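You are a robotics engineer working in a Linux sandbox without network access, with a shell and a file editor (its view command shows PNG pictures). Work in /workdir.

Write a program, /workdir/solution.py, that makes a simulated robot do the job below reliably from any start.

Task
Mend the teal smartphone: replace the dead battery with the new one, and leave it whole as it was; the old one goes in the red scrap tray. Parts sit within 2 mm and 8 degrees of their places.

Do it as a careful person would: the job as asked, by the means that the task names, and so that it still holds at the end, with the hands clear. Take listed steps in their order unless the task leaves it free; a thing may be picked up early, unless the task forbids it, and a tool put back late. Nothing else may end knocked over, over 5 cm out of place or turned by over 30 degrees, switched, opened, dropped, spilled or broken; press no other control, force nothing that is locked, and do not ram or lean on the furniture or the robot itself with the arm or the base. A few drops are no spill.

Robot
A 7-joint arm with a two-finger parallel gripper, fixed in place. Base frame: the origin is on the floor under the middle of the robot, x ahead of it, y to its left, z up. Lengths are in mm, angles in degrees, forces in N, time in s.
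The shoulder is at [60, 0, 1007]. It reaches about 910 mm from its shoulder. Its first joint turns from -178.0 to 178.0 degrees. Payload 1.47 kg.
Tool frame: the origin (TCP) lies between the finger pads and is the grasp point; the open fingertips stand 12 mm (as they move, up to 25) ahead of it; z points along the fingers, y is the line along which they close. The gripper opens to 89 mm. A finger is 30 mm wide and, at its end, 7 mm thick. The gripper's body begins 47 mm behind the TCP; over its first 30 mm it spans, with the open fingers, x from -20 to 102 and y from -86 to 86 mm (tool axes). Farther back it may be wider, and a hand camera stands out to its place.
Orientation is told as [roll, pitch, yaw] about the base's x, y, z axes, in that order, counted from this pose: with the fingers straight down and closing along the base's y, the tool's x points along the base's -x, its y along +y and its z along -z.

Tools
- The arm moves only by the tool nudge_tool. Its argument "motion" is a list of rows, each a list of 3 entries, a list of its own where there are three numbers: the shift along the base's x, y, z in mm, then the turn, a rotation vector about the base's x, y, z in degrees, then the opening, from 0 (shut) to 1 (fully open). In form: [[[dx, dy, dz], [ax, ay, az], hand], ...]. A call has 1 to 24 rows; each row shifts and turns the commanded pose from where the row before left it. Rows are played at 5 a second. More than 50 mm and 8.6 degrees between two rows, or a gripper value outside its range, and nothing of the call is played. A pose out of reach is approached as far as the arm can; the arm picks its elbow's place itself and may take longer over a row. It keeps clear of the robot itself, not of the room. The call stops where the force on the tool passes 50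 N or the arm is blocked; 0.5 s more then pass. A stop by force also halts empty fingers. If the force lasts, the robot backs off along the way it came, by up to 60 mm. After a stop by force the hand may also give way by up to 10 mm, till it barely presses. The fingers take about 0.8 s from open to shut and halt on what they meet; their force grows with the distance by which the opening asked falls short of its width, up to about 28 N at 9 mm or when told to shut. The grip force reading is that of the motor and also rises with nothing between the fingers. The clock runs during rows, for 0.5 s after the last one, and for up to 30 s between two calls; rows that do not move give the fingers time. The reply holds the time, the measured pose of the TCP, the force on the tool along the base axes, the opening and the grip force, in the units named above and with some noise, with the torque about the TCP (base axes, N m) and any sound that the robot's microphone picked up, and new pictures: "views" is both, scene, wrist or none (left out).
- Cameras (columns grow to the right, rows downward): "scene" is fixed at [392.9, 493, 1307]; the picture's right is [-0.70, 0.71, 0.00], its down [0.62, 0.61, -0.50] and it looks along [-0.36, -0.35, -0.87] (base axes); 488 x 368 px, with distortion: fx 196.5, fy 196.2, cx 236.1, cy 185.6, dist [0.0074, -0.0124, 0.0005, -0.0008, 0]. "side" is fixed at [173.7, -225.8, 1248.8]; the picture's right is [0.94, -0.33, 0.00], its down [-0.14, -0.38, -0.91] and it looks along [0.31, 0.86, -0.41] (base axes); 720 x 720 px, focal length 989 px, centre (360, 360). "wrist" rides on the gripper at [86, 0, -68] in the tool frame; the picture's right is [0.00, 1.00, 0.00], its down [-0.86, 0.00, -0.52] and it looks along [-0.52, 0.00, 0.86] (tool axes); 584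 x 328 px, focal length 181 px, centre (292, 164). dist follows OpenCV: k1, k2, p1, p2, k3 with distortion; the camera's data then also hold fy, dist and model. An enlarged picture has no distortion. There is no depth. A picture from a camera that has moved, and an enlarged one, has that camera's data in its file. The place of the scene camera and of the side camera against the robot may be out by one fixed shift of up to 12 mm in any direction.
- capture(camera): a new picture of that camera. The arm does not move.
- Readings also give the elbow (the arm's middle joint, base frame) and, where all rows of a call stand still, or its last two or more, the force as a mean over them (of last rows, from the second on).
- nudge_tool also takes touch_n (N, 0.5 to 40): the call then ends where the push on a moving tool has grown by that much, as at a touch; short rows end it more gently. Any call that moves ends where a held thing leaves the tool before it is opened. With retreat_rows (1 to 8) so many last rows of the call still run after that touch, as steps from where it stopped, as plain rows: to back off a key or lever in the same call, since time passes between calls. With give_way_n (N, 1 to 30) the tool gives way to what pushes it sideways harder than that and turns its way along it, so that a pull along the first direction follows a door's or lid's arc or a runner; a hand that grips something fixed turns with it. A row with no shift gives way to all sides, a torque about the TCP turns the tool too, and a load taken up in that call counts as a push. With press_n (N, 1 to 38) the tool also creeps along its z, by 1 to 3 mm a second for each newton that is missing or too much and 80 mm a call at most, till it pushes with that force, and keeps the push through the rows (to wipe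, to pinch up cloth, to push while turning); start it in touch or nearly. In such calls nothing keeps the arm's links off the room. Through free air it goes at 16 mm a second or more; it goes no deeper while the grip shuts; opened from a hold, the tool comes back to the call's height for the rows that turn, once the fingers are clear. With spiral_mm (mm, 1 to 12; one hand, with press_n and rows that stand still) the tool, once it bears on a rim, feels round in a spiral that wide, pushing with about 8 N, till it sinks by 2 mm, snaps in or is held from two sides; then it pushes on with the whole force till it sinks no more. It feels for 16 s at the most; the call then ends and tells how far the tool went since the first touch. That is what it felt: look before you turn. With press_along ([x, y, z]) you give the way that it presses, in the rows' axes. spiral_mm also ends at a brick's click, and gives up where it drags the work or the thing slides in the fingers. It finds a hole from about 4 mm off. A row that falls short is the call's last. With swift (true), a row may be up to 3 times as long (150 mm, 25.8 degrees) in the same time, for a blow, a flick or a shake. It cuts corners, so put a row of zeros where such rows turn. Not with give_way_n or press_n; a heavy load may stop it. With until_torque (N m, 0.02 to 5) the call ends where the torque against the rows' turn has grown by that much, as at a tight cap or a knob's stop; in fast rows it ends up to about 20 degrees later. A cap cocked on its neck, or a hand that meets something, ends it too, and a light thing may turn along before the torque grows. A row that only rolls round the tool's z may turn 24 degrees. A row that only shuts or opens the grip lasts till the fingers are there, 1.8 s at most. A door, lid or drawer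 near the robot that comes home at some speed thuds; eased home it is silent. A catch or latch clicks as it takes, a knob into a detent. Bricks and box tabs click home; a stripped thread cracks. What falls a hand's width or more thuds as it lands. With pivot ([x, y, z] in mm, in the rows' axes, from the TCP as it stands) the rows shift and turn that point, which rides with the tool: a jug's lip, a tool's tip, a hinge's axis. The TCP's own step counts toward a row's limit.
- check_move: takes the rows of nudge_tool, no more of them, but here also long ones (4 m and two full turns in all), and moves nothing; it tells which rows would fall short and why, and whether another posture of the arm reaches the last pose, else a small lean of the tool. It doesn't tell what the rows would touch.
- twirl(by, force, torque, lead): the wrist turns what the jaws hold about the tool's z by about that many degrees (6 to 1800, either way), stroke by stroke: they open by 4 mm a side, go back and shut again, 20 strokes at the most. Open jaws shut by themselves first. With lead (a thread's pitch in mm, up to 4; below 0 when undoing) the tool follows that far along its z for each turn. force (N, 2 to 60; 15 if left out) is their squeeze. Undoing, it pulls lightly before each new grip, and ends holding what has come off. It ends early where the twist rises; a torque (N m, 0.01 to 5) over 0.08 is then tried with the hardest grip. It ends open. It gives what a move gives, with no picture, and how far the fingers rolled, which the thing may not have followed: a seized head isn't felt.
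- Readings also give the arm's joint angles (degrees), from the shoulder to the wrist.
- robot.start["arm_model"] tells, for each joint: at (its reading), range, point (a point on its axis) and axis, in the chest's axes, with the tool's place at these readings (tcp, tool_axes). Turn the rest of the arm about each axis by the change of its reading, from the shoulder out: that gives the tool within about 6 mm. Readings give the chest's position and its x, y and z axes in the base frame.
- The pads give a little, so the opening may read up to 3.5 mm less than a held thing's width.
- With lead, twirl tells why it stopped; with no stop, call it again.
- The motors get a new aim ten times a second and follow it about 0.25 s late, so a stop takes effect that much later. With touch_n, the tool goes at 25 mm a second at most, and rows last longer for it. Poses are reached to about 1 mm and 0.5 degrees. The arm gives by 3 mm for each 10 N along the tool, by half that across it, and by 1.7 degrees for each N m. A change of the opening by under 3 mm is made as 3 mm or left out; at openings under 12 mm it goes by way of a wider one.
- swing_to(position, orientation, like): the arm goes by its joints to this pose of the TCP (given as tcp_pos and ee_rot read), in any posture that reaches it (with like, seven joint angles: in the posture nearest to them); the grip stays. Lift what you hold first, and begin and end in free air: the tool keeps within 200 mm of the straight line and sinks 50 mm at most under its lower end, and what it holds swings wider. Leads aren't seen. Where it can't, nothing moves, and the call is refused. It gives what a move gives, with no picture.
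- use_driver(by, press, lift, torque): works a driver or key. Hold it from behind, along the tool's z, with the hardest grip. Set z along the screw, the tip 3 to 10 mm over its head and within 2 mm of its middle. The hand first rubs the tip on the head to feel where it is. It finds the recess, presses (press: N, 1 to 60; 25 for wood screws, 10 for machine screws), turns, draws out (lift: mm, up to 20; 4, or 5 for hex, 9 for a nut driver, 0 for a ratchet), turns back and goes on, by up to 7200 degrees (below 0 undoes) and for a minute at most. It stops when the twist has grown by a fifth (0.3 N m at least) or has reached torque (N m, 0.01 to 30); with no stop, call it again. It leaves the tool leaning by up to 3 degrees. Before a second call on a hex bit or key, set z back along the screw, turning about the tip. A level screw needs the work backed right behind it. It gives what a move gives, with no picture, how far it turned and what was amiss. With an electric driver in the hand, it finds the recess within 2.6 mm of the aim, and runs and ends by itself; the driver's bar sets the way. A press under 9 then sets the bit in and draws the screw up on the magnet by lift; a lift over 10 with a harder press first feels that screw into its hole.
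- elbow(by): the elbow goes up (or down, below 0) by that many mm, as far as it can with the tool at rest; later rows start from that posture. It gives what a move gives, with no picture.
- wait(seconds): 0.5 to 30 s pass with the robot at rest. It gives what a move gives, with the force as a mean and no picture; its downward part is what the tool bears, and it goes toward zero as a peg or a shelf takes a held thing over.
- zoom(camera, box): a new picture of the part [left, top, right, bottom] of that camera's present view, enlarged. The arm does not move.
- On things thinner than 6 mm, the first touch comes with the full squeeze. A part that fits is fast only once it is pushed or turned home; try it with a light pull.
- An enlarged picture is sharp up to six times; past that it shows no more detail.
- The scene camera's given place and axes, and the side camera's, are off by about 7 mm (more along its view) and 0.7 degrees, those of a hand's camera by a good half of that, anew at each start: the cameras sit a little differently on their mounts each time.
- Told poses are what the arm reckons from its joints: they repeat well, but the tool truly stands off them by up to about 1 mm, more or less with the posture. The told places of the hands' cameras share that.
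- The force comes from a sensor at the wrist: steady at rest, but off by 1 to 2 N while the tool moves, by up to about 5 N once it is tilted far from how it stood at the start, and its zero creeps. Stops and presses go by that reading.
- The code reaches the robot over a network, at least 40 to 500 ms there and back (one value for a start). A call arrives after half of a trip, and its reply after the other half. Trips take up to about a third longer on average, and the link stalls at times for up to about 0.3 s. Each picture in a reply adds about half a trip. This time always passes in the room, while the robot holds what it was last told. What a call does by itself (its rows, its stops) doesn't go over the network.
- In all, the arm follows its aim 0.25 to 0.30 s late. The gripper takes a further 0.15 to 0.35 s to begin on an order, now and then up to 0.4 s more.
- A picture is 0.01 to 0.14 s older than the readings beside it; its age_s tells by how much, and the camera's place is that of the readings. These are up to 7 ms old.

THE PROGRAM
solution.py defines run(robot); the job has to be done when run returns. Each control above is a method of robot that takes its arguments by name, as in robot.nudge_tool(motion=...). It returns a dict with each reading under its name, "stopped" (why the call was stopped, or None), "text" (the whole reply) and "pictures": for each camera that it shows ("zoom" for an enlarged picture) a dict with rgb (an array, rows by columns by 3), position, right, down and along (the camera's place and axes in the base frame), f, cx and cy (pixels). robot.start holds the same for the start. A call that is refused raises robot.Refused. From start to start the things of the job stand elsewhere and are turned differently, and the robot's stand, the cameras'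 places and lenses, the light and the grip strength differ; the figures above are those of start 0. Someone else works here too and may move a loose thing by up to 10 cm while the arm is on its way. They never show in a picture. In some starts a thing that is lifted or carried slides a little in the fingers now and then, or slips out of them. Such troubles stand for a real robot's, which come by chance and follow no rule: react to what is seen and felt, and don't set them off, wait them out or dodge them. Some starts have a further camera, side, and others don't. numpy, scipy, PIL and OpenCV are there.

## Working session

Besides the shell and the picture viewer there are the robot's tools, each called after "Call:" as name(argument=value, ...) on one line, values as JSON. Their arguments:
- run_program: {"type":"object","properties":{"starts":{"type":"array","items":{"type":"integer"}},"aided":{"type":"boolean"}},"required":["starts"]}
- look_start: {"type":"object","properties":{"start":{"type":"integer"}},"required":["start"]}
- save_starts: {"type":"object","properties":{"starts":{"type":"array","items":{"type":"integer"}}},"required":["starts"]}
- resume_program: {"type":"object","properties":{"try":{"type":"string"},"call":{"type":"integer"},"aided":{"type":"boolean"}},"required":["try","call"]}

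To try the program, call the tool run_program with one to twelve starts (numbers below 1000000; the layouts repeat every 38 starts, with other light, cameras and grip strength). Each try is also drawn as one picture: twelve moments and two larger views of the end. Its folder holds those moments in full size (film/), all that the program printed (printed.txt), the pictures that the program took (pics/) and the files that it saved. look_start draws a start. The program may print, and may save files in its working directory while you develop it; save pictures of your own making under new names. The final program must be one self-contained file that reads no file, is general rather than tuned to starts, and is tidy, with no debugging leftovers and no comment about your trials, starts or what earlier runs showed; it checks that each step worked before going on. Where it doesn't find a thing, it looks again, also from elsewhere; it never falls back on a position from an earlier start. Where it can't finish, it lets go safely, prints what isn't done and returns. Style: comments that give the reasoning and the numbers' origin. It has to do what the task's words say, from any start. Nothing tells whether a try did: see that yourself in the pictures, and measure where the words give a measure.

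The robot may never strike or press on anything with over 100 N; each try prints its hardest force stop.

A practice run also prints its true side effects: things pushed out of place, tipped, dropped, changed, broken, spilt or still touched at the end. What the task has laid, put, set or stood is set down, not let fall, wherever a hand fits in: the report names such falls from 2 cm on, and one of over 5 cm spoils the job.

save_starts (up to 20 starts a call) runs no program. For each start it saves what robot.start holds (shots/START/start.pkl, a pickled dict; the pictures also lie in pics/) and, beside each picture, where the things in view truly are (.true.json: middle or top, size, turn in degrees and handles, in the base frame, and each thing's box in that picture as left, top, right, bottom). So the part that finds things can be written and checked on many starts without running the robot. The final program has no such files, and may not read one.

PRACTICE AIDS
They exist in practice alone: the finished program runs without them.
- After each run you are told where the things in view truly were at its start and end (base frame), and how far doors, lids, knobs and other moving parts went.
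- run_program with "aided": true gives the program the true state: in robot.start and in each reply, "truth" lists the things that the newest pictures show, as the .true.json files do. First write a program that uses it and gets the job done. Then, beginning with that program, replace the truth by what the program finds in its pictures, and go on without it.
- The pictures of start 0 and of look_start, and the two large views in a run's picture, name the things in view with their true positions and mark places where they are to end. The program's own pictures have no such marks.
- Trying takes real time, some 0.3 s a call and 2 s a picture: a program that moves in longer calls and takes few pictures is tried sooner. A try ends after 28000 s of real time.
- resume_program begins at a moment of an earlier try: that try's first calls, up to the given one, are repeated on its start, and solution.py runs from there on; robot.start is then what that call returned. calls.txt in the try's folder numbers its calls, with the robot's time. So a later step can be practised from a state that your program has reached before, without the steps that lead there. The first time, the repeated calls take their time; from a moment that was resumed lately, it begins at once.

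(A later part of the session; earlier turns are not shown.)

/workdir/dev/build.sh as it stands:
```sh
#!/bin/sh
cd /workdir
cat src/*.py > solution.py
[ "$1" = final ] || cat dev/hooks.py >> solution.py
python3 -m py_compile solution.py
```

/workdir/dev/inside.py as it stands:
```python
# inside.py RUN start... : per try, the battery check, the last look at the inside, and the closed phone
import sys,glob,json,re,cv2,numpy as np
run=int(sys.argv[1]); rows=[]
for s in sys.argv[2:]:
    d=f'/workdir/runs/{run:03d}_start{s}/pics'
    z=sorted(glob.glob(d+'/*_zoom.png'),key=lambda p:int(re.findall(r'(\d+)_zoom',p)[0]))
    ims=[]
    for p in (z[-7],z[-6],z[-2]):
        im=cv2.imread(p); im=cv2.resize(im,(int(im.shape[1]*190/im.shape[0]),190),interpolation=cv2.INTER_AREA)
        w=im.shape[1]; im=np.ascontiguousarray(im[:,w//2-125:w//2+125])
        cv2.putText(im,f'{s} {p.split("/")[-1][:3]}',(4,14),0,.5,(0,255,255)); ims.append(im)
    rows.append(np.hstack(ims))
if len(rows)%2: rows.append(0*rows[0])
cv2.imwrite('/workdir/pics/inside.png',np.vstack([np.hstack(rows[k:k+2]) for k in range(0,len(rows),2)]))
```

```bash
cd /workdir && python3 dev/inside.py 60 218 219 220 221 222 223 224 225 226 227 228 229 && ls runs/060_start222/pics/*.png | sed 's/.*\///' | tail -32 | tr '\n' ' '; python3 - <<'E'
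import glob,cv2,numpy as np,re
ps=sorted(glob.glob('/workdir/runs/060_start222/pics/*.png'))[-30:]
ims=[]
for p in ps:
    im=cv2.resize(cv2.imread(p),(300,168),interpolation=cv2.INTER_AREA); cv2.putText(im,p.split('/')[-1][:-4],(4,14),0,.5,(0,255,255)); ims.append(im)
cv2.imwrite('/workdir/pics/s222.png',np.vstack([np.hstack(ims[k:k+5]) for k in range(0,30,5)]))
E
```

```text
376_zoom.png 387_wrist.png 390_wrist.png 392_wrist.png 394_zoom.png 395_wrist.png 409_wrist.png 411_wrist.png 413_wrist.png 415_zoom.png 417_zoom.png 419_zoom.png 421_zoom.png 424_wrist.png 426_zoom.png 427_wrist.png 447_wrist.png 449_wrist.png 451_wrist.png 453_zoom.png 455_zoom.png 457_zoom.png 460_zoom.png 461_wrist.png 484_zoom.png 486_zoom.png 518_zoom.png 529_wrist.png 531_wrist.png 533_wrist.png 535_zoom.png 537_wrist.png 
```

View /workdir/pics/inside.png

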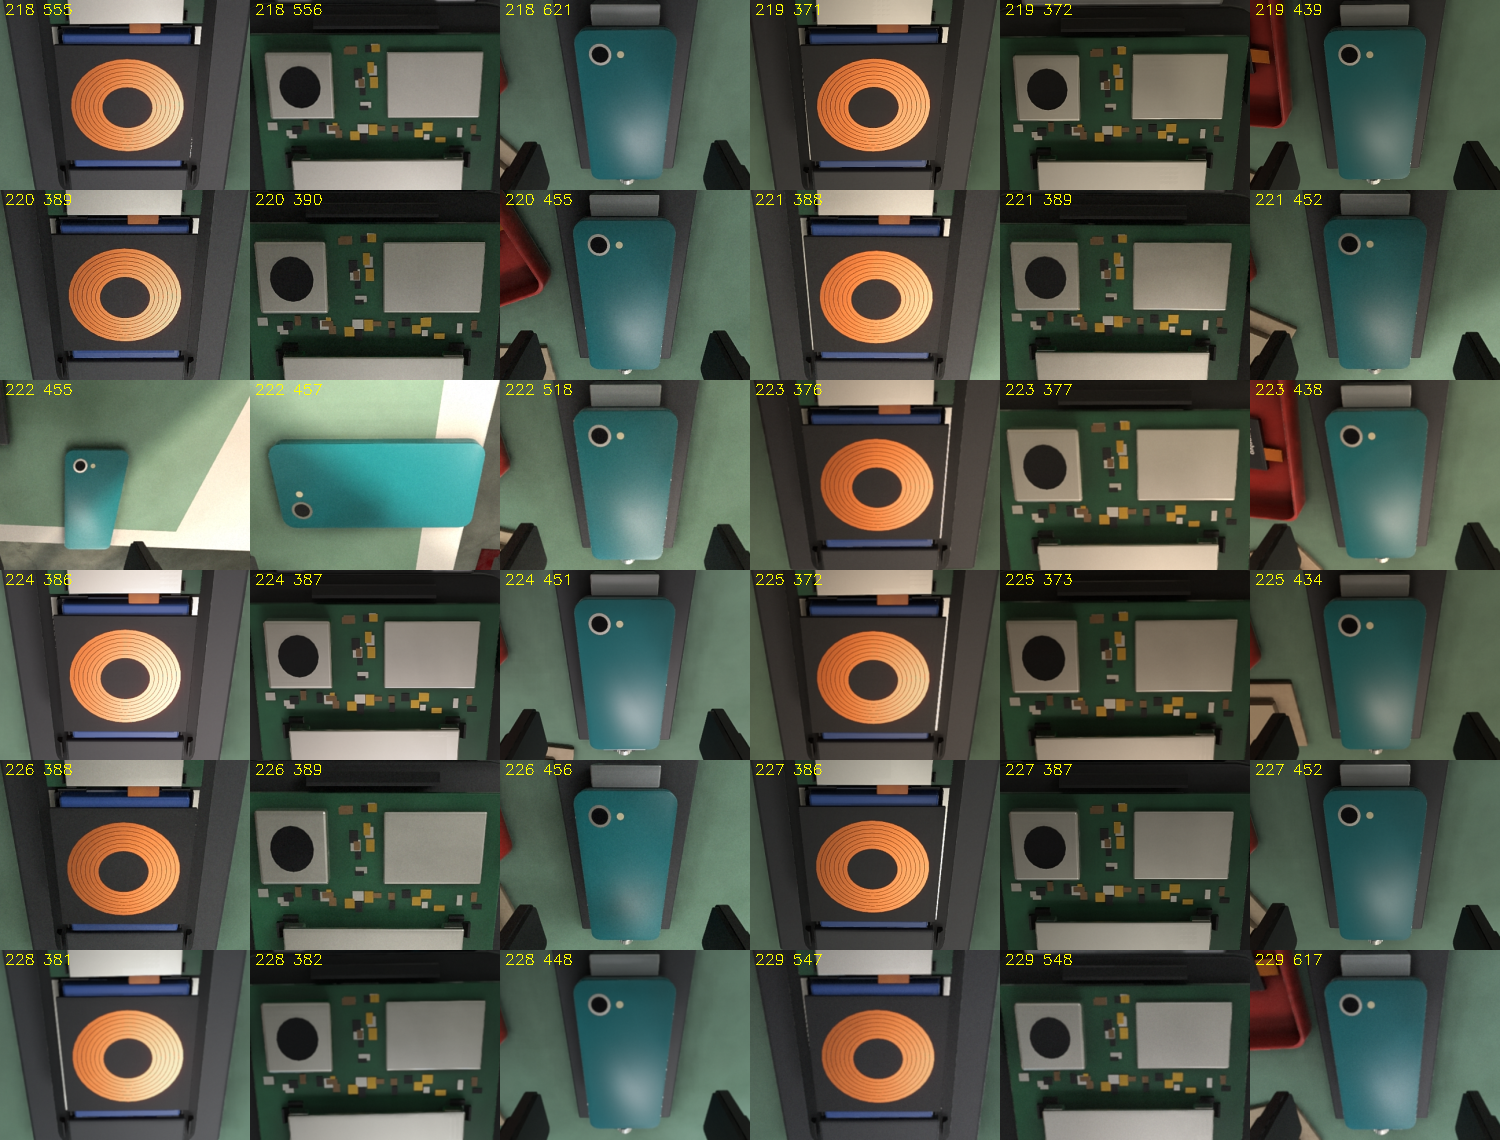

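View /workdir/pics/s222.png

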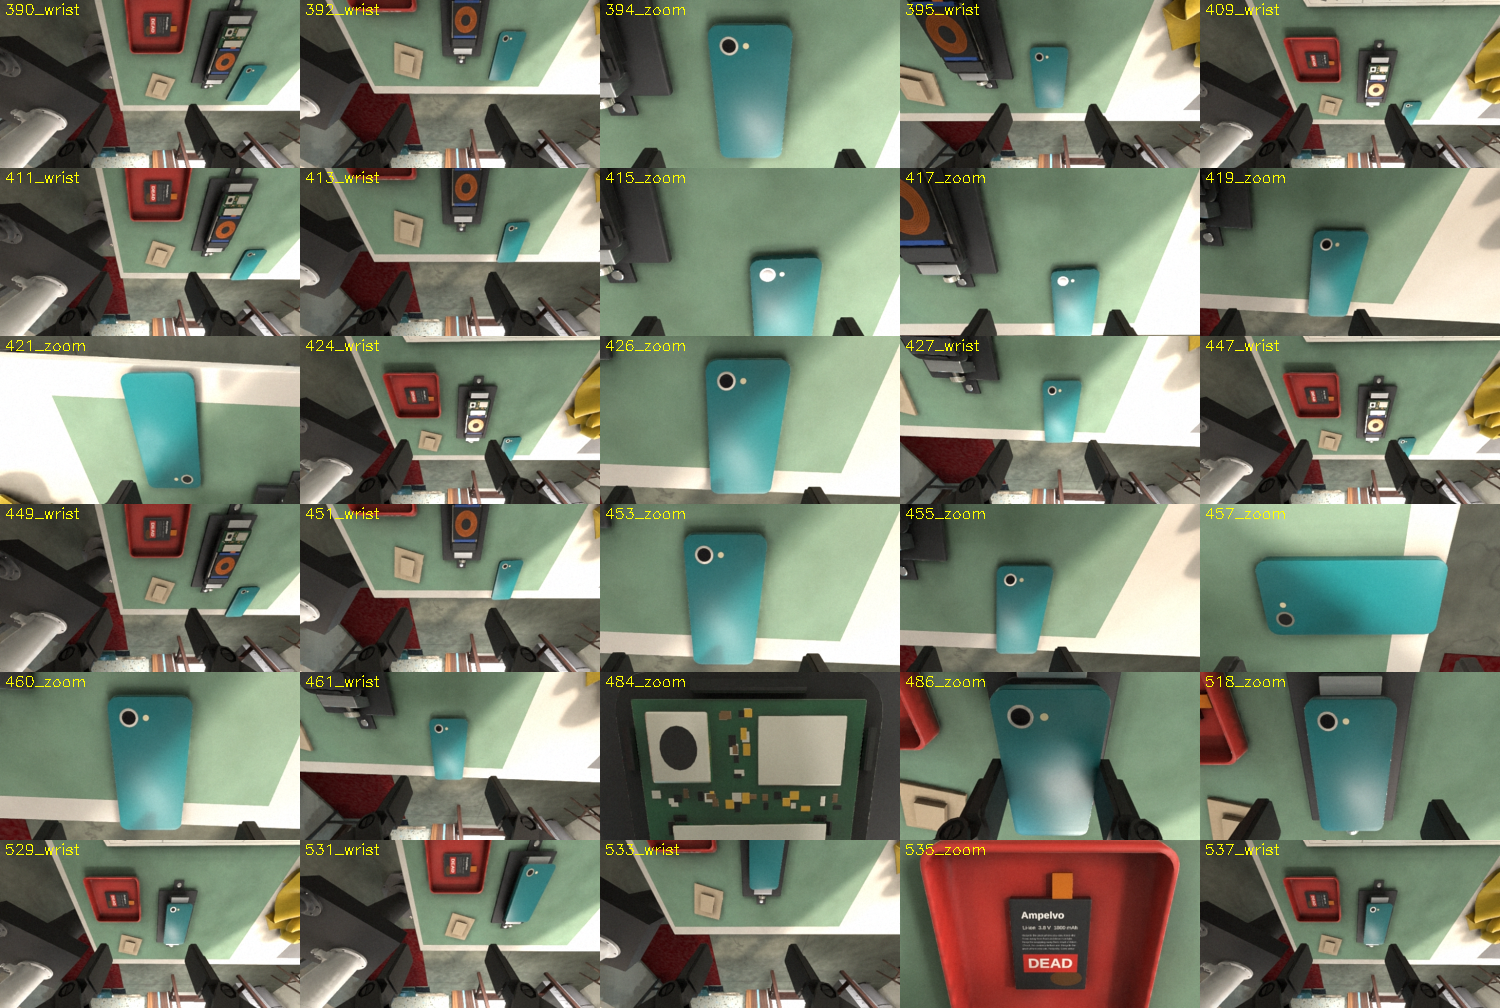

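```bash
cd /workdir && sed -n 355,430p runs/060_start222/calls.txt | cut -c1-170; cat runs/060_start222/pics/426_zoom.json; cat runs/060_start222/pics/394_zoom.json; cat runs/060_start222/pics/460_zoom.json;  cat runs/060_start222/pics/518_zoom.json
```

```text
355 446.9 s nudge_tool
356 449.8 s nudge_tool
357 450.6 s nudge_tool
358 452.4 s nudge_tool
359 453.6 s nudge_tool
360 454.9 s nudge_tool
361 456.7 s nudge_tool
362 459.3 s nudge_tool
363 460.6 s nudge_tool
364 462.0 s nudge_tool
365 464.1 s nudge_tool
366 464.3 s capture
367 465.9 s nudge_tool
368 466.0 s capture
369 467.8 s nudge_tool
370 467.9 s capture
371 470.2 s nudge_tool
372 470.2 s zoom
373 471.3 s nudge_tool
374 471.4 s zoom
375 477.4 s nudge_tool
376 477.4 s zoom
377 486.6 s nudge_tool
378 486.7 s zoom
379 496.9 s nudge_tool
380 497.0 s capture
381 499.4 s nudge_tool
382 499.4 s zoom
383 499.6 s capture
384 501.1 s nudge_tool
385 506.5 s nudge_tool
386 508.3 s nudge_tool
387 509.7 s swing_to
388 511.3 s nudge_tool
389 512.2 s nudge_tool
390 514.4 s nudge_tool
391 517.0 s nudge_tool
392 518.9 s nudge_tool
393 520.2 s nudge_tool
394 521.5 s nudge_tool
395 524.0 s nudge_tool
396 525.2 s nudge_tool
397 527.0 s nudge_tool
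398 532.4 s nudge_tool
399 534.2 s nudge_tool
400 535.5 s swing_to
401 536.5 s swing_to
402 536.6 s capture
403 538.2 s nudge_tool
404 538.2 s capture
405 540.0 s nudge_tool
406 540.3 s capture
407 542.4 s nudge_tool
408 542.5 s zoom
409 543.8 s nudge_tool
410 543.8 s zoom
411 550.9 s nudge_tool
412 550.9 s zoom
413 560.2 s nudge_tool
414 560.3 s zoom
415 560.4 s capture
416 561.9 s nudge_tool
417 562.9 s nudge_tool
418 565.9 s nudge_tool
419 566.6 s nudge_tool
420 567.4 s nudge_tool
421 568.2 s nudge_tool
422 569.0 s nudge_tool
423 569.8 s nudge_tool
424 570.5 s nudge_tool
425 572.1 s nudge_tool
426 572.9 s nudge_tool
427 573.7 s nudge_tool
428 574.4 s nudge_tool
429 575.3 s nudge_tool
430 576.1 s nudge_tool
{"position": [409.7, 623.7, 896.0], "right": [0.6748, 0.738, -0.002], "down": [0.6334, -0.5777, 0.5148], "along": [0.3788, -0.3486, -0.8573], "f": 390.3, "cx": 235.9, "cy": 211.5, "age_s": 0.044}{"position": [365.0, 657.1, 896.5], "right": [0.712, 0.7021, -0.0006], "down": [0.6015, -0.6096, 0.5163], "along": [0.3622, -0.368, -0.8564], "f": 398.5, "cx": 297.5, "cy": 205.9, "age_s": 0.043}{"position": [413.5, 628.0, 895.3], "right": [0.6733, 0.7394, 0.0009], "down": [0.6307, -0.575, 0.5212], "along": [0.3859, -0.3503, -0.8534], "f": 397.0, "cx": 298.6, "cy": 206.8, "age_s": 0.042}{"position": [219.4, 642.2, 896.1], "right": [0.7099, 0.7043, -0.001], "down": [0.6024, -0.6065, 0.5189], "along": [0.3649, -0.369, -0.8548], "f": 352.1, "cx": 297.8, "cy": 173.7, "age_s": 0.042}
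```

Call:
run_program(starts=[5018,5019,5020,5021,5022,5023,5024,5025,5026,5027,5028,5029], aided=false)

```text
start 5018: the program ran to its end; ended at 758 s after 456 calls; force stops 0; side effects: none; picture: runs/061_start5018/film.png
truly, at the start (base frame, mm): new battery middle [277.0, 384.0, 754.0], turned 78.0 degrees; smartphone cover middle [318.0, 545.0, 775.0], turned 45.0 degrees; red scrap tray top [166.0, 477.0, 744.0], turned 45.0 degrees; battery rest middle [284.0, 383.0, 746.0], turned 78.0 degrees
truly, at the end (base frame, mm): new battery middle [322.0, 541.0, 773.0], turned 45.0 degrees; smartphone cover middle [318.0, 545.0, 775.0], turned 45.0 degrees; dead battery middle [163.0, 488.0, 746.0], turned -47.0 degrees; red scrap tray top [166.0, 477.0, 744.0], turned 45.0 degrees; scrap tray middle [166.0, 477.0, 752.0], turned 45.0 degrees; battery rest middle [284.0, 383.0, 746.0], turned 78.0 degrees; smartphone leaflet middle [175.0, 771.0, 873.0], turned 41.0 degrees; polishing cloth middle [546.0, 795.0, 758.0], its own corners [[602.0, 783.0, 741.0], [589.0, 862.0, 751.0], [419.0, 791.0, 741.0], [561.0, 734.0, 741.0]], 24% lying open
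Done: find the phone
Done: calibrate the hand camera
Done: take off the cover
Done: take out the coil plate
Done: take out the connector bracket
Setback (put the dead battery in the scrap tray): it slipped out of the fingers
Done: put the dead battery in the scrap tray
Done: fit the new battery
Done: refit the connector bracket
Done: refit the coil plate
Done: refit the cover
Done: see that the dead battery is still in the tray
Done: stand clear

start 5019: the program ran to its end; ended at 876 s after 488 calls; force stops 0; side effects: none; picture: runs/061_start5019/film.png
truly, at the start (base frame, mm): new battery middle [334.0, 414.0, 754.0], turned 34.0 degrees; smartphone cover middle [424.0, 580.0, 775.0], turned 45.0 degrees; red scrap tray top [272.0, 513.0, 744.0], turned 45.0 degrees; scrap tray middle [272.0, 513.0, 752.0], turned 45.0 degrees; door lever middle [-200.0, 538.0, 1021.0], turned to -0.0 degrees (shut 0.0, open 40.0); battery rest middle [337.0, 408.0, 746.0], turned 34.0 degrees
truly, at the end (base frame, mm): new battery middle [428.0, 576.0, 773.0], turned 45.0 degrees; smartphone cover middle [424.0, 580.0, 775.0], turned 45.0 degrees; dead battery middle [273.0, 514.0, 746.0], turned -45.0 degrees; red scrap tray top [272.0, 513.0, 744.0], turned 45.0 degrees; scrap tray middle [272.0, 513.0, 752.0], turned 45.0 degrees; battery rest middle [337.0, 408.0, 746.0], turned 34.0 degrees; smartphone leaflet middle [286.0, 830.0, 873.0], turned 43.0 degrees; polishing cloth middle [652.0, 831.0, 758.0], its own corners [[708.0, 819.0, 741.0], [695.0, 898.0, 751.0], [525.0, 826.0, 741.0], [667.0, 770.0, 741.0]], 24% lying open
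truly, parts that move: door lever turns from 0 (shut) to 40 (open) degrees: -0 at the start, -0 to -0 on the way, -0 at the end
Done: find the phone
Done: calibrate the hand camera
Done: take off the cover
Done: take out the coil plate
Done: take out the connector bracket
Done: put the dead battery in the scrap tray
Done: fit the new battery
Setback (refit the connector bracket): the fingers do not close on it
Done: refit the connector bracket
Done: refit the coil plate
Done: refit the cover
Done: see that the dead battery is still in the tray
Done: stand clear

start 5020: the program ran to its end; ended at 775 s after 502 calls; force stops 0; side effects: none; picture: runs/061_start5020/film.png
truly, at the start (base frame, mm): new battery middle [370.0, 330.0, 754.0], turned 76.0 degrees; smartphone cover middle [424.0, 509.0, 775.0], turned 45.0 degrees; red scrap tray top [272.0, 442.0, 744.0], turned 45.0 degrees
truly, at the end (base frame, mm): new battery middle [428.0, 505.0, 773.0], turned 45.0 degrees; smartphone cover middle [424.0, 509.0, 775.0], turned 45.0 degrees; dead battery middle [273.0, 442.0, 746.0], turned -45.0 degrees; red scrap tray top [272.0, 442.0, 744.0], turned 45.0 degrees; scrap tray middle [272.0, 442.0, 752.0], turned 45.0 degrees; smartphone leaflet middle [239.0, 681.0, 873.0], turned 40.0 degrees; battery rest middle [376.0, 328.0, 746.0], turned 76.0 degrees; polishing cloth middle [652.0, 760.0, 758.0], its own corners [[708.0, 748.0, 741.0], [695.0, 827.0, 751.0], [525.0, 755.0, 741.0], [667.0, 699.0, 741.0]], 24% lying open
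Done: find the phone
Done: calibrate the hand camera
Done: take off the cover
Done: take out the coil plate
Done: take out the connector bracket
Done: put the dead battery in the scrap tray
Done: fit the new battery
Done: refit the connector bracket
Done: refit the coil plate
Setback (refit the cover): the fingers do not close on it
Done: refit the cover
Done: see that the dead battery is still in the tray
Done: stand clear

start 5021: the program ran to its end; ended at 937 s after 520 calls; force stops 0; side effects: none; picture: runs/061_start5021/film.png
truly, at the start (base frame, mm): new battery middle [317.0, 319.0, 754.0], turned 59.0 degrees; smartphone cover middle [353.0, 509.0, 775.0], turned 45.0 degrees; red scrap tray top [201.0, 442.0, 744.0], turned 45.0 degrees; door lever middle [-271.0, 467.0, 1021.0], turned to -0.0 degrees (shut 0.0, open 40.0); scrap tray middle [201.0, 442.0, 752.0], turned 45.0 degrees; smartphone leaflet middle [198.0, 722.0, 873.0], turned 49.0 degrees; battery rest middle [323.0, 316.0, 746.0], turned 59.0 degrees
truly, at the end (base frame, mm): new battery middle [357.0, 506.0, 773.0], turned 45.0 degrees; smartphone cover middle [353.0, 509.0, 775.0], turned 45.0 degrees; dead battery middle [201.0, 442.0, 746.0], turned -45.0 degrees; red scrap tray top [201.0, 442.0, 744.0], turned 45.0 degrees; scrap tray middle [201.0, 442.0, 752.0], turned 45.0 degrees; smartphone leaflet middle [198.0, 722.0, 873.0], turned 49.0 degrees; battery rest middle [323.0, 316.0, 746.0], turned 59.0 degrees; polishing cloth middle [582.0, 760.0, 758.0], its own corners [[637.0, 748.0, 741.0], [625.0, 827.0, 751.0], [454.0, 755.0, 741.0], [596.0, 699.0, 741.0]], 24% lying open
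truly, parts that move: door lever turns from 0 (shut) to 40 (open) degrees: -0 at the start, -0 to -0 on the way, -0 at the end
Done: find the phone
Done: calibrate the hand camera
Done: take off the cover
Done: take out the coil plate
Done: take out the connector bracket
Done: put the dead battery in the scrap tray
Setback (fit the new battery): it slipped out of the fingers
Done: fit the new battery
Done: refit the connector bracket
Done: refit the coil plate
Done: refit the cover
Done: see that the dead battery is still in the tray
Done: stand clear

start 5022: the program ran to its end; ended at 547 s after 427 calls; force stops 0; side effects: none; picture: runs/061_start5022/film.png
truly, at the start (base frame, mm): new battery middle [277.0, 387.0, 754.0], turned 62.0 degrees; smartphone cover middle [283.0, 580.0, 775.0], turned 45.0 degrees; red scrap tray top [131.0, 513.0, 744.0], turned 45.0 degrees; battery rest middle [283.0, 384.0, 746.0], turned 62.0 degrees; scrap tray middle [131.0, 513.0, 752.0], turned 45.0 degrees
truly, at the end (base frame, mm): new battery middle [287.0, 576.0, 773.0], turned 45.0 degrees; smartphone cover middle [283.0, 580.0, 775.0], turned 45.0 degrees; dead battery middle [132.0, 513.0, 746.0], turned -45.0 degrees; red scrap tray top [131.0, 513.0, 744.0], turned 45.0 degrees; scrap tray middle [131.0, 513.0, 752.0], turned 45.0 degrees; smartphone leaflet middle [81.0, 741.0, 873.0], turned 44.0 degrees; battery rest middle [283.0, 384.0, 746.0], turned 62.0 degrees; polishing cloth middle [511.0, 831.0, 758.0], its own corners [[567.0, 819.0, 741.0], [554.0, 898.0, 751.0], [384.0, 826.0, 741.0], [526.0, 770.0, 741.0]], 24% lying open
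Done: find the phone
Done: calibrate the hand camera
Done: take off the cover
Done: take out the coil plate
Done: take out the connector bracket
Done: put the dead battery in the scrap tray
Done: fit the new battery
Done: refit the connector bracket
Done: refit the coil plate
Done: refit the cover
Done: see that the dead battery is still in the tray
Done: stand clear

start 5023: the program ran to its end; ended at 834 s after 596 calls; force stops 0; side effects: none; picture: runs/061_start5023/film.png
truly, at the start (base frame, mm): new battery middle [382.0, 293.0, 754.0], turned 46.0 degrees; smartphone cover middle [460.0, 474.0, 775.0], turned 45.0 degrees; red scrap tray top [308.0, 407.0, 744.0], turned 45.0 degrees; battery rest middle [387.0, 289.0, 746.0], turned 46.0 degrees; scrap tray middle [308.0, 407.0, 752.0], turned 45.0 degrees
truly, at the end (base frame, mm): new battery middle [464.0, 470.0, 773.0], turned 45.0 degrees; smartphone cover middle [460.0, 474.0, 775.0], turned 45.0 degrees; dead battery middle [315.0, 412.0, 746.0], turned -45.0 degrees; red scrap tray top [308.0, 407.0, 744.0], turned 45.0 degrees; scrap tray middle [308.0, 407.0, 752.0], turned 45.0 degrees; smartphone leaflet middle [242.0, 629.0, 873.0], turned 49.0 degrees; battery rest middle [387.0, 289.0, 746.0], turned 46.0 degrees; polishing cloth middle [688.0, 724.0, 758.0], its own corners [[743.0, 713.0, 741.0], [731.0, 791.0, 751.0], [561.0, 720.0, 741.0], [703.0, 664.0, 741.0]], 24% lying open
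Done: find the phone
Done: calibrate the hand camera
Done: take off the cover
Setback (take out the coil plate): it slipped out of the fingers
Done: take out the coil plate
Done: take out the connector bracket
Done: put the dead battery in the scrap tray
Done: fit the new battery
Setback (refit the connector bracket): it slipped out of the fingers
Setback (refit the connector bracket): the fingers do not get down beside it
Setback (refit the connector bracket): the fingers do not close on it
Setback (refit the connector bracket): it is hemmed in
Setback (refit the connector bracket): it slipped out of the fingers
Done: refit the connector bracket
Done: refit the coil plate
Done: refit the cover
Done: see that the dead battery is still in the tray
Done: stand clear

start 5024: the program ran to its end; ended at 533 s after 429 calls; force stops 0; side effects: none; picture: runs/061_start5024/film.png
truly, at the start (base frame, mm): new battery middle [233.0, 279.0, 754.0], turned 26.0 degrees; smartphone cover middle [318.0, 474.0, 775.0], turned 45.0 degrees; red scrap tray top [166.0, 407.0, 744.0], turned 45.0 degrees; door lever middle [-307.0, 432.0, 1021.0], turned to -0.0 degrees (shut 0.0, open 40.0); smartphone leaflet middle [160.0, 653.0, 873.0], turned 44.0 degrees; scrap tray middle [166.0, 407.0, 752.0], turned 45.0 degrees
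truly, at the end (base frame, mm): new battery middle [322.0, 470.0, 773.0], turned 45.0 degrees; smartphone cover middle [318.0, 474.0, 775.0], turned 45.0 degrees; dead battery middle [167.0, 407.0, 746.0], turned -45.0 degrees; red scrap tray top [166.0, 407.0, 744.0], turned 45.0 degrees; scrap tray middle [166.0, 407.0, 752.0], turned 45.0 degrees; smartphone leaflet middle [160.0, 653.0, 873.0], turned 44.0 degrees; battery rest middle [236.0, 274.0, 746.0], turned 26.0 degrees; polishing cloth middle [546.0, 725.0, 758.0], its own corners [[602.0, 713.0, 741.0], [589.0, 792.0, 751.0], [419.0, 720.0, 741.0], [561.0, 664.0, 741.0]], 24% lying open
truly, parts that move: door lever turns from 0 (shut) to 40 (open) degrees: -0 at the start, -0 to -0 on the way, -0 at the end
Done: find the phone
Done: calibrate the hand camera
Done: take off the cover
Done: take out the coil plate
Done: take out the connector bracket
Done: put the dead battery in the scrap tray
Done: fit the new battery
Done: refit the connector bracket
Done: refit the coil plate
Done: refit the cover
Done: see that the dead battery is still in the tray
Done: stand clear

start 5025: the program ran to its end; ended at 598 s after 415 calls; force stops 0; side effects: none; picture: runs/061_start5025/film.png
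truly, at the start (base frame, mm): new battery middle [288.0, 306.0, 754.0], turned 47.0 degrees; smartphone cover middle [353.0, 509.0, 775.0], turned 45.0 degrees; red scrap tray top [201.0, 442.0, 744.0], turned 45.0 degrees; battery rest middle [293.0, 301.0, 746.0], turned 47.0 degrees; scrap tray middle [201.0, 442.0, 752.0], turned 45.0 degrees; smartphone leaflet middle [177.0, 683.0, 873.0], turned 46.0 degrees
truly, at the end (base frame, mm): new battery middle [357.0, 506.0, 773.0], turned 45.0 degrees; smartphone cover middle [353.0, 509.0, 775.0], turned 45.0 degrees; dead battery middle [200.0, 439.0, 746.0], turned -45.0 degrees; red scrap tray top [201.0, 442.0, 744.0], turned 45.0 degrees; scrap tray middle [201.0, 442.0, 752.0], turned 45.0 degrees; smartphone leaflet middle [177.0, 683.0, 873.0], turned 46.0 degrees; battery rest middle [293.0, 301.0, 746.0], turned 47.0 degrees; polishing cloth middle [582.0, 760.0, 758.0], its own corners [[637.0, 748.0, 741.0], [625.0, 827.0, 751.0], [454.0, 755.0, 741.0], [596.0, 699.0, 741.0]], 24% lying open
Done: find the phone
Done: calibrate the hand camera
Done: take off the cover
Done: take out the coil plate
Done: take out the connector bracket
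Done: put the dead battery in the scrap tray
Done: fit the new battery
Done: refit the connector bracket
Done: refit the coil plate
Done: refit the cover
Done: see that the dead battery is still in the tray
Done: stand clear

start 5026: the program ran to its end; ended at 4310 s after 1402 calls; force stops 0; side effects: none; picture: runs/061_start5026/film.png
truly, at the start (base frame, mm): new battery middle [349.0, 447.0, 754.0], turned 34.0 degrees; smartphone cover middle [389.0, 615.0, 775.0], turned 45.0 degrees; red scrap tray top [261.0, 566.0, 744.0], turned -150.0 degrees; battery rest middle [353.0, 441.0, 746.0], turned 34.0 degrees
truly, at the end (base frame, mm): new battery middle [393.0, 611.0, 773.0], turned 45.0 degrees; coil plate middle [436.0, 489.0, 743.0], turned 45.0 degrees; connector bracket middle [363.0, 640.0, 777.0], turned -42.0 degrees; smartphone cover middle [286.0, 395.0, 744.0], turned 45.0 degrees; dead battery middle [269.0, 571.0, 746.0], turned -61.0 degrees; red scrap tray top [261.0, 566.0, 744.0], turned -150.0 degrees; scrap tray middle [261.0, 566.0, 752.0], turned -150.0 degrees; smartphone leaflet middle [170.0, 776.0, 873.0], turned 45.0 degrees; battery rest middle [353.0, 441.0, 746.0], turned 34.0 degrees; polishing cloth middle [617.0, 866.0, 758.0], its own corners [[673.0, 854.0, 741.0], [660.0, 933.0, 751.0], [490.0, 861.0, 741.0], [632.0, 805.0, 741.0]], 24% lying open
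truly, parts that move: door lever turns from 0 (shut) to 40 (open) degrees: -0 at the start, -0 to -0 on the way, -0 at the end
Done: find the phone
Done: calibrate the hand camera
Done: take off the cover
Done: take out the coil plate
Done: take out the connector bracket
Setback (put the dead battery in the scrap tray): it slipped out of the fingers
Setback (put the dead battery in the scrap tray): the fingers do not get down beside it
Setback (put the dead battery in the scrap tray): it is hemmed in
Done: put the dead battery in the scrap tray
Setback (fit the new battery): it slipped out of the fingers
Done: fit the new battery
Setback (refit the connector bracket): it slipped out of the fingers
Setback (refit the connector bracket): it is not to be seen
Setback (refit the connector bracket): it is not to be seen
Setback (refit the connector bracket): it is not to be seen
Setback (refit the connector bracket): it is not to be seen
Setback (refit the connector bracket): it is not to be seen
Setback (refit the connector bracket): the fingers do not close on it
Setback (refit the connector bracket): it is not to be seen
Setback (refit the connector bracket): the fingers do not close on it
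Setback (refit the connector bracket): it is hemmed in
Setback (refit the connector bracket): it is not to be seen
Setback (refit the connector bracket): the fingers do not close on it
Not done: refit the connector bracket; refit the coil plate; refit the cover; see that the dead battery is still in the tray
Done: stand clear

start 5027: the program ran to its end; ended at 540 s after 424 calls; force stops 0; side effects: none; picture: runs/061_start5027/film.png
truly, at the start (base frame, mm): new battery middle [335.0, 300.0, 754.0], turned 45.0 degrees; smartphone cover middle [353.0, 438.0, 775.0], turned 45.0 degrees; red scrap tray top [201.0, 371.0, 744.0], turned 45.0 degrees; smartphone leaflet middle [152.0, 578.0, 873.0], turned 49.0 degrees; door lever middle [-271.0, 396.0, 1021.0], turned to -0.0 degrees (shut 0.0, open 40.0); scrap tray middle [201.0, 371.0, 752.0], turned 45.0 degrees
truly, at the end (base frame, mm): new battery middle [357.0, 435.0, 773.0], turned 45.0 degrees; smartphone cover middle [353.0, 438.0, 775.0], turned 45.0 degrees; dead battery middle [200.0, 370.0, 746.0], turned -45.0 degrees; red scrap tray top [201.0, 371.0, 744.0], turned 45.0 degrees; scrap tray middle [201.0, 371.0, 752.0], turned 45.0 degrees; smartphone leaflet middle [152.0, 578.0, 873.0], turned 49.0 degrees; battery rest middle [339.0, 295.0, 746.0], turned 45.0 degrees; polishing cloth middle [582.0, 689.0, 758.0], its own corners [[637.0, 677.0, 741.0], [625.0, 756.0, 751.0], [454.0, 685.0, 741.0], [596.0, 628.0, 741.0]], 24% lying open
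truly, parts that move: door lever turns from 0 (shut) to 40 (open) degrees: -0 at the start, -0 to -0 on the way, -0 at the end
Done: find the phone
Done: calibrate the hand camera
Done: take off the cover
Done: take out the coil plate
Done: take out the connector bracket
Done: put the dead battery in the scrap tray
Done: fit the new battery
Done: refit the connector bracket
Done: refit the coil plate
Done: refit the cover
Done: see that the dead battery is still in the tray
Done: stand clear

start 5028: the program ran to its end; ended at 654 s after 439 calls; force stops 0; side effects: none; picture: runs/061_start5028/film.png
truly, at the start (base frame, mm): new battery middle [392.0, 358.0, 754.0], turned 23.0 degrees; smartphone cover middle [424.0, 509.0, 775.0], turned 45.0 degrees; red scrap tray top [272.0, 442.0, 744.0], turned 45.0 degrees; scrap tray middle [272.0, 442.0, 752.0], turned 45.0 degrees; door lever middle [-200.0, 467.0, 1021.0], turned to -0.0 degrees (shut 0.0, open 40.0); smartphone leaflet middle [222.0, 690.0, 873.0], turned 49.0 degrees; battery rest middle [394.0, 352.0, 746.0], turned 23.0 degrees
truly, at the end (base frame, mm): new battery middle [428.0, 506.0, 773.0], turned 45.0 degrees; smartphone cover middle [424.0, 509.0, 775.0], turned 45.0 degrees; dead battery middle [279.0, 449.0, 746.0], turned -45.0 degrees; red scrap tray top [272.0, 442.0, 744.0], turned 45.0 degrees; scrap tray middle [272.0, 442.0, 752.0], turned 45.0 degrees; battery rest middle [394.0, 352.0, 746.0], turned 23.0 degrees; smartphone leaflet middle [222.0, 690.0, 873.0], turned 49.0 degrees; polishing cloth middle [652.0, 760.0, 758.0], its own corners [[708.0, 748.0, 741.0], [695.0, 827.0, 751.0], [525.0, 755.0, 741.0], [667.0, 699.0, 741.0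]], 24% lying open
truly, parts that move: door lever turns from 0 (shut) to 40 (open) degrees: -0 at the start, -0 to -0 on the way, -0 at the end
Done: find the phone
Done: calibrate the hand camera
Done: take off the cover
Done: take out the coil plate
Done: take out the connector bracket
Done: put the dead battery in the scrap tray
Done: fit the new battery
Done: refit the connector bracket
Done: refit the coil plate
Done: refit the cover
Done: see that the dead battery is still in the tray
Done: stand clear

start 5029: the program ran to its end; ended at 894 s after 473 calls; force stops 0; side effects: none; picture: runs/061_start5029/film.png
truly, at the start (base frame, mm): new battery middle [320.0, 409.0, 754.0], turned 18.0 degrees; smartphone cover middle [354.0, 580.0, 775.0], turned 45.0 degrees; red scrap tray top [229.0, 506.0, 744.0], turned 122.0 degrees; battery rest middle [322.0, 402.0, 746.0], turned 18.0 degrees; scrap tray middle [229.0, 506.0, 752.0], turned 122.0 degrees
truly, at the end (base frame, mm): new battery middle [358.0, 576.0, 773.0], turned 45.0 degrees; smartphone cover middle [354.0, 580.0, 775.0], turned 45.0 degrees; dead battery middle [235.0, 510.0, 746.0], turned -57.0 degrees; red scrap tray top [229.0, 506.0, 744.0], turned 122.0 degrees; scrap tray middle [229.0, 506.0, 752.0], turned 122.0 degrees; smartphone leaflet middle [157.0, 757.0, 873.0], turned 46.0 degrees; battery rest middle [322.0, 402.0, 746.0], turned 18.0 degrees; polishing cloth middle [582.0, 830.0, 758.0], its own corners [[637.0, 819.0, 741.0], [625.0, 898.0, 751.0], [455.0, 826.0, 741.0], [597.0, 770.0, 741.0]], 24% lying open
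Done: find the phone
Done: calibrate the hand camera
Done: take off the cover
Done: take out the coil plate
Done: take out the connector bracket
Done: put the dead battery in the scrap tray
Setback (fit the new battery): it slipped out of the fingers
Done: fit the new battery
Done: refit the connector bracket
Done: refit the coil plate
Done: refit the cover
Done: see that the dead battery is still in the tray
Done: stand clear
```

```bash
cd /workdir && cat dev/resumebuild.py dev/off.py; ls runs/061_start5026/pics/*.png | sed 's/.*\///;s/.png//' | sort -n | awk -F_ '$1>440 && $1<720' | tr '\n' ' '; grep -n -E "zoom|capture" runs/061_start5026/calls.txt | awk -F'[: ]' '$2>400 && $2<600{printf "%s:%s:%s ",$2,$3,substr($5,1,1)}'
```

```text
"""resumebuild.py RUN START CALL STEPINDEX NSTEPS: debug build that goes on from a logged moment."""
exec(open('/workdir/dev/off.py').read())
import re,os
r,s,n,k,m=map(int,sys.argv[1:6]); d=rundir(r,s)
_,hand,at,gains=[v for v in pickle.load(open(d+'/views.pkl','rb')) if v[0]<=n][-1]
P=phone(r,s); places={}; last=None
for l in open(d+'/log.txt'):
    if int(re.search(r'#(\d+)',l)[1])>n: break
    q=re.search(r'(measure|DROP) ([a-z ]+?)(?: in| out)? \[([^\]]+)\]',l)
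    if q: places[q[2]]=[float(x) for x in q[3].split()]; last=q[2]
os.system('sh /workdir/dev/build.sh')
open('/workdir/solution.py','a').write(f'''
_run0=run
def run(robot):
    st=dict(robot.wait(seconds=0.5)); st['pictures']=robot.capture(camera='wrist')['pictures']; st.setdefault('chest position',[0,0,1006.8])
    class R:
        start=st; Refused=robot.Refused
        def __getattr__(s,n): return getattr(robot,n)
    _i0=Job.__init__
    def i(j,rb):
        _i0(j,rb); j.phone=np.array({P.tolist()}); j.arm.camera=np.array({(inv(hand)@at).tolist()}); j.arm.gains=np.array({gains.tolist()})
        by={{p.name:p for p in (COVER,COIL,BRACKET,DEAD_BATTERY,NEW_BATTERY)}}
        j.places={{p:j.seat(p) for p in (COVER,COIL,BRACKET,DEAD_BATTERY)}}
        for a,x in {places}.items(): j.places[by[a]]=j.phone@pose(x[:3],x[3:])
        j.arm.fallen.add(by[{last!r}])
    Job.__init__=i
    _p0=Job.persist; c=[-1]
    def p(j,what,*a):
        c[0]+=1
        return _p0(j,what,*a) if {k}<=c[0]<{k+m} or what=='stand clear' else True
    Job.persist=p
    _run0(R())
''')
import sys,time,json,pickle,glob
from PIL import Image
for f in ('10_geom','20_parts','30_vision','40_arm','45_holds','50_job'): exec(open(f'/workdir/src/{f}.py').read())
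np.set_printoptions(precision=2, suppress=True, linewidth=200)
def rundir(r,s=None): return sorted(glob.glob(f'/workdir/runs/{r:03d}_start{"*" if s is None else s}'))[0]
def views(r,s=None):
    d=rundir(r,s); out={}
    fs=[f for f in sorted(glob.glob(d+'/pics/*.png'),key=lambda f:int(f.split('/')[-1].split('_')[0])) if '/000_' not in f and 'scene' not in f and 'side' not in f]
    vs=pickle.load(open(d+'/views.pkl','rb')); fs=fs[len(fs)-len(vs):] if len(fs)==len(vs)+1 else fs
    for f,(n,hand,at,gains) in zip(fs,vs):
        f=[f]
        c=json.load(open(f[0].replace('.png','.json'))); c['rgb']=np.array(Image.open(f[0]).convert('RGB'))
        v=View(c,at,gains); v.hand=hand; v.file=f[0]; out[n]=v
    return out
def phone(r,s=None):
    ls=[l for l in open(rundir(r,s)+"/log.txt") if " calib [" in l]
    if not ls: return phone(r-1,s) if glob.glob(f"/workdir/runs/{r-1:03d}_start{s}") else phone(49,s)
    l=ls[-1]
    x=[float(a) for a in l.split('[')[1].split(']')[0].split()]
    return level(x[:3],x[5])
def project(v,P):
    p=apply(inv(v.pose),P); return p[:,:2]/p[:,2:]*v.focal+v.centre
def draw(v,edges,T,scale=1,reach=1.5,gain=1):
    im=cv2.resize(np.clip(v.rgb*gain,0,255).astype(np.uint8),None,fx=scale,fy=scale)
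    p,m,al,_=silhouette(edges,T,v.eye); px=np.linalg.norm(p-v.eye,axis=1).mean()/v.focal
    off,st=match(v,p,m,al,edges[:,7:],reach,px)
    for q,q2,o,s in zip(project(v,p)*scale,project(v,p+off[:,None]*m)*scale,off,st):
        ok=s>7 and abs(o)<max(.3,px)
        cv2.circle(im,(int(q[0]),int(q[1])),1,(0,255,0) if ok else (255,0,255),-1)
        if not ok and s>7: cv2.circle(im,(int(q2[0]),int(q2[1])),1,(255,255,0),-1)
    return im,off,st
def save(ims,n=2,f='/workdir/pics/a.png'):
    ims=list(ims)
    while len(ims)%n: ims.append(ims[0]*0)
    Image.fromarray(np.vstack([np.hstack(ims[i:i+n]) for i in range(0,len(ims),n)])).save(f)
def sides(v,T,e,reach):
    p,m,al,_=silhouette(e,T,v.eye); px=np.linalg.norm(p-v.eye,axis=1).mean()/v.focal
    off,st=match(v,p,m,al,e[:,7:],reach,px); out=(e[:,3:5]@T[:3,:2].T); off=off/(m*out).sum(1)
    r=[]
    for n in ((-1,0),(1,0),(0,1),(0,-1)):
        k=(e[:,3]==n[0])&(e[:,4]==n[1])
        if k.any(): r.append(f'{np.median((e[k,:2]@np.abs(n))+off[k]*sum(n)):6.2f}({np.median(st[k]):3.0f})')
    return ' '.join(r)
def events(kind,part,runs):
    """(run, start, call, numbers) of the log lines of that kind."""
    for r in runs:
        for d in sorted(glob.glob(f'/workdir/runs/{r:03d}_start*')):
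            s=int(d.split('start')[-1])
            for l in open(d+'/log.txt'):
                if f' {kind} {part} [' in l:
                    yield r,s,int(l.split('#')[1].split()[0]),np.array(l.split('[')[1].split(']')[0].split(),float)
_V={}
def view(r,s,n):
    if (r,s) not in _V: _V.clear(); _V[r,s]=views(r,s)
    return _V[r,s][n]
446_wrist 448_wrist 450_wrist 453_zoom 454_wrist 475_wrist 477_wrist 479_wrist 482_zoom 484_zoom 485_wrist 487_zoom 489_zoom 491_zoom 493_zoom 496_zoom 498_zoom 500_zoom 502_zoom 504_zoom 506_zoom 509_zoom 511_wrist 513_zoom 515_zoom 518_zoom 520_zoom 523_zoom 525_zoom 527_wrist 529_zoom 531_zoom 533_zoom 535_zoom 538_zoom 540_zoom 542_zoom 544_wrist 546_zoom 548_zoom 550_zoom 553_zoom 556_zoom 558_zoom 561_wrist 563_zoom 565_zoom 569_wrist 571_wrist 573_wrist 575_zoom 577_zoom 578_wrist 580_zoom 582_zoom 584_zoom 586_zoom 589_zoom 591_zoom 593_zoom 595_zoom 597_wrist 599_zoom 601_zoom 605_zoom 607_zoom 609_wrist 611_zoom 613_zoom 615_zoom 617_zoom 620_zoom 622_zoom 624_zoom 626_zoom 628_zoom 630_zoom 632_wrist 634_zoom 637_zoom 639_zoom 641_zoom 644_zoom 646_zoom 648_zoom 651_zoom 653_wrist 655_zoom 657_zoom 660_wrist 662_wrist 664_wrist 666_zoom 668_zoom 669_wrist 671_zoom 674_zoom 676_zoom 678_zoom 680_zoom 682_zoom 684_zoom 686_zoom 689_wrist 691_zoom 694_zoom 696_zoom 698_zoom 700_wrist 702_zoom 704_zoom 706_zoom 708_wrist 710_zoom 713_zoom 715_zoom 717_zoom 402:654.3:c 404:658.8:z 405:658.9:c 426:687.1:c 428:688.9:c 430:690.8:c 432:694.5:z 434:701.6:z 435:706.3:c 437:710.3:z 439:716.6:z 441:722.2:z 443:729.5:z 445:737.1:z 447:745.6:z 449:751.9:z 451:757.7:z 453:766.2:z 455:774.4:z 457:782.0:z 459:788.8:c 461:791.7:z 463:801.3:z 466:811.8:z 468:821.6:z 470:829.0:z 472:836.9:z 474:842.4:c 476:846.2:z 478:854.0:z 480:861.4:z 482:869.0:z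 484:875.6:z 486:880.9:z 488:890.9:z 490:899.3:c 492:901.9:z 494:911.5:z 496:920.5:z 498:930.5:z 501:941.7:z 503:950.8:z 506:959.1:c 508:962.7:z 510:972.0:z 513:982.6:c 515:984.4:c 517:986.3:c 519:990.0:z 521:998.5:z 522:1004.6:c 524:1006.5:z 526:1015.2:z 528:1023.1:z 530:1031.4:z 532:1040.2:z 534:1049.7:z 536:1057.3:z 538:1066.2:z 540:1074.6:c 542:1077.5:z 544:1088.8:z 547:1101.1:z 549:1112.8:z 551:1124.9:c 553:1127.4:z 555:1134.5:z 557:1141.3:z 559:1152.9:z 561:1160.8:z 563:1170.4:z 565:1180.1:z 567:1189.2:z 569:1199.0:z 571:1208.5:z 573:1216.4:c 575:1219.1:z 577:1229.7:z 579:1241.1:z 581:1252.6:z 584:1265.0:z 586:1275.2:z 588:1286.3:z 590:1297.7:z 592:1307.2:c 594:1310.9:z 596:1322.2:z 599:1335.3:c 
```

```bash
cd /workdir && python3 - <<'E'
import glob,cv2,numpy as np,re
ps=sorted(glob.glob('/workdir/runs/061_start5026/pics/*.png'),key=lambda p:int(p.split('/')[-1].split('_')[0]))
ps=[p for p in ps if 453<=int(p.split('/')[-1].split('_')[0])<=510][:16]
ims=[]
for p in ps:
    im=cv2.resize(cv2.imread(p),(390,219),interpolation=cv2.INTER_AREA); cv2.putText(im,p.split('/')[-1][:-4],(4,14),0,.5,(0,255,255)); ims.append(im)
cv2.imwrite('/workdir/pics/s5026.png',np.vstack([np.hstack(ims[k:k+4]) for k in range(0,16,4)]))
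E
```

```text
(no output)
```

View /workdir/pics/s5026.png

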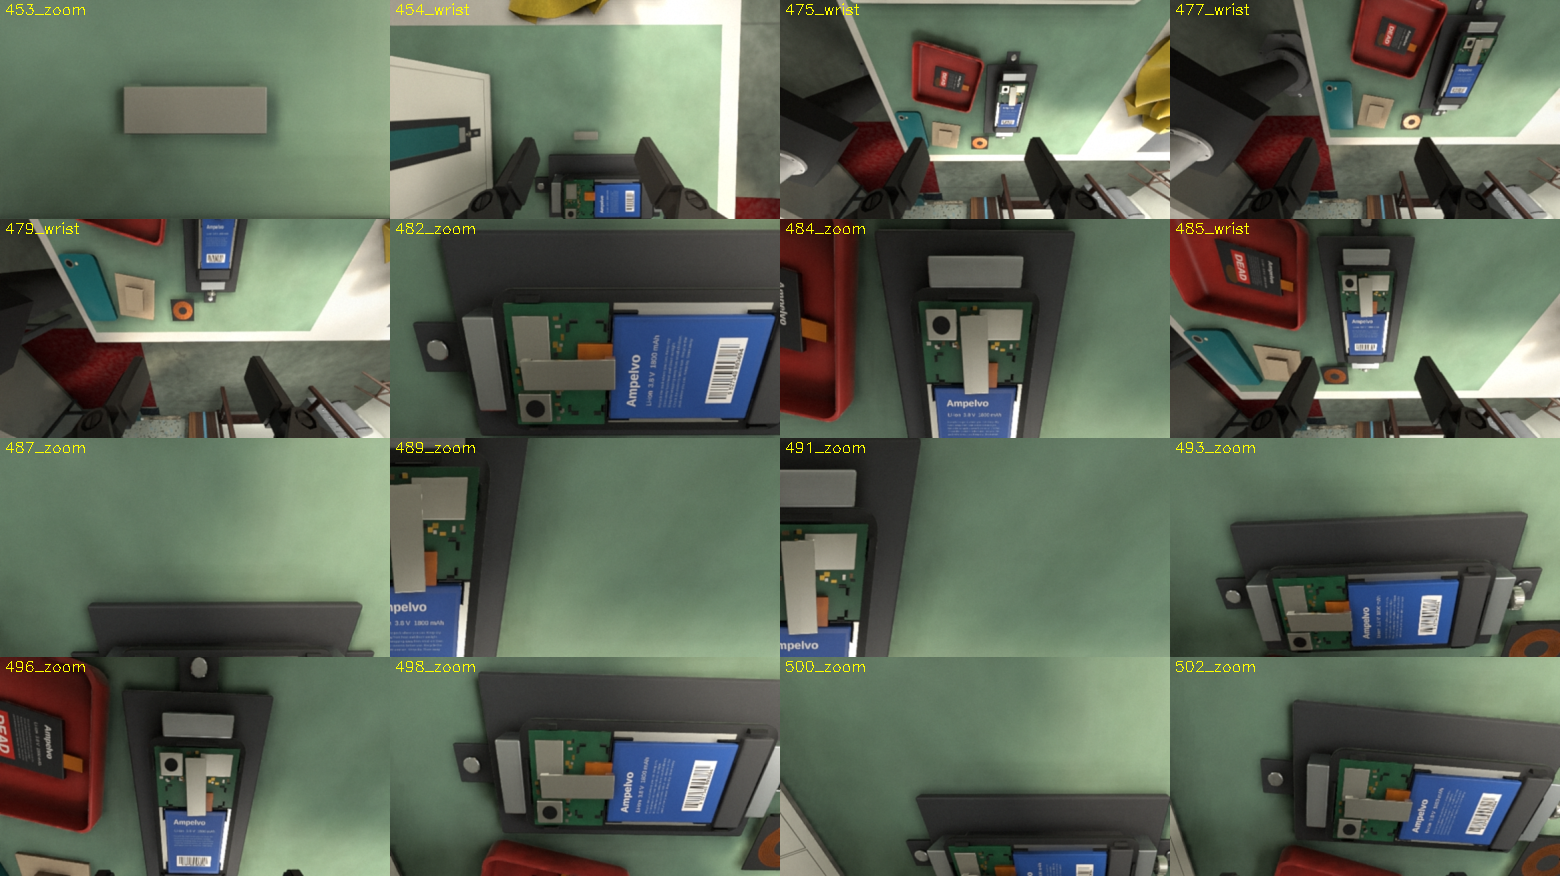

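```bash
cd /workdir && sh dev/build.sh
```

```text
(no output)
```

Call:
run_program(starts=[5026], aided=true)

```text
start 5026: the program ran to its end; ended at 601 s after 456 calls; force stops 0; side effects: none; picture: runs/062_start5026/film.png
truly, at the start (base frame, mm): new battery middle [349.0, 447.0, 754.0], turned 34.0 degrees; smartphone cover middle [389.0, 615.0, 775.0], turned 45.0 degrees; red scrap tray top [261.0, 566.0, 744.0], turned -150.0 degrees; battery rest middle [353.0, 441.0, 746.0], turned 34.0 degrees
truly, at the end (base frame, mm): new battery middle [393.0, 611.0, 773.0], turned 45.0 degrees; smartphone cover middle [389.0, 615.0, 775.0], turned 45.0 degrees; dead battery middle [268.0, 571.0, 746.0], turned -61.0 degrees; red scrap tray top [261.0, 566.0, 744.0], turned -150.0 degrees; scrap tray middle [261.0, 566.0, 752.0], turned -150.0 degrees; smartphone leaflet middle [170.0, 776.0, 873.0], turned 45.0 degrees; battery rest middle [353.0, 441.0, 746.0], turned 34.0 degrees; polishing cloth middle [617.0, 866.0, 758.0], its own corners [[673.0, 854.0, 741.0], [660.0, 933.0, 751.0], [490.0, 861.0, 741.0], [632.0, 805.0, 741.0]], 24% lying open
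 cpu 48
```

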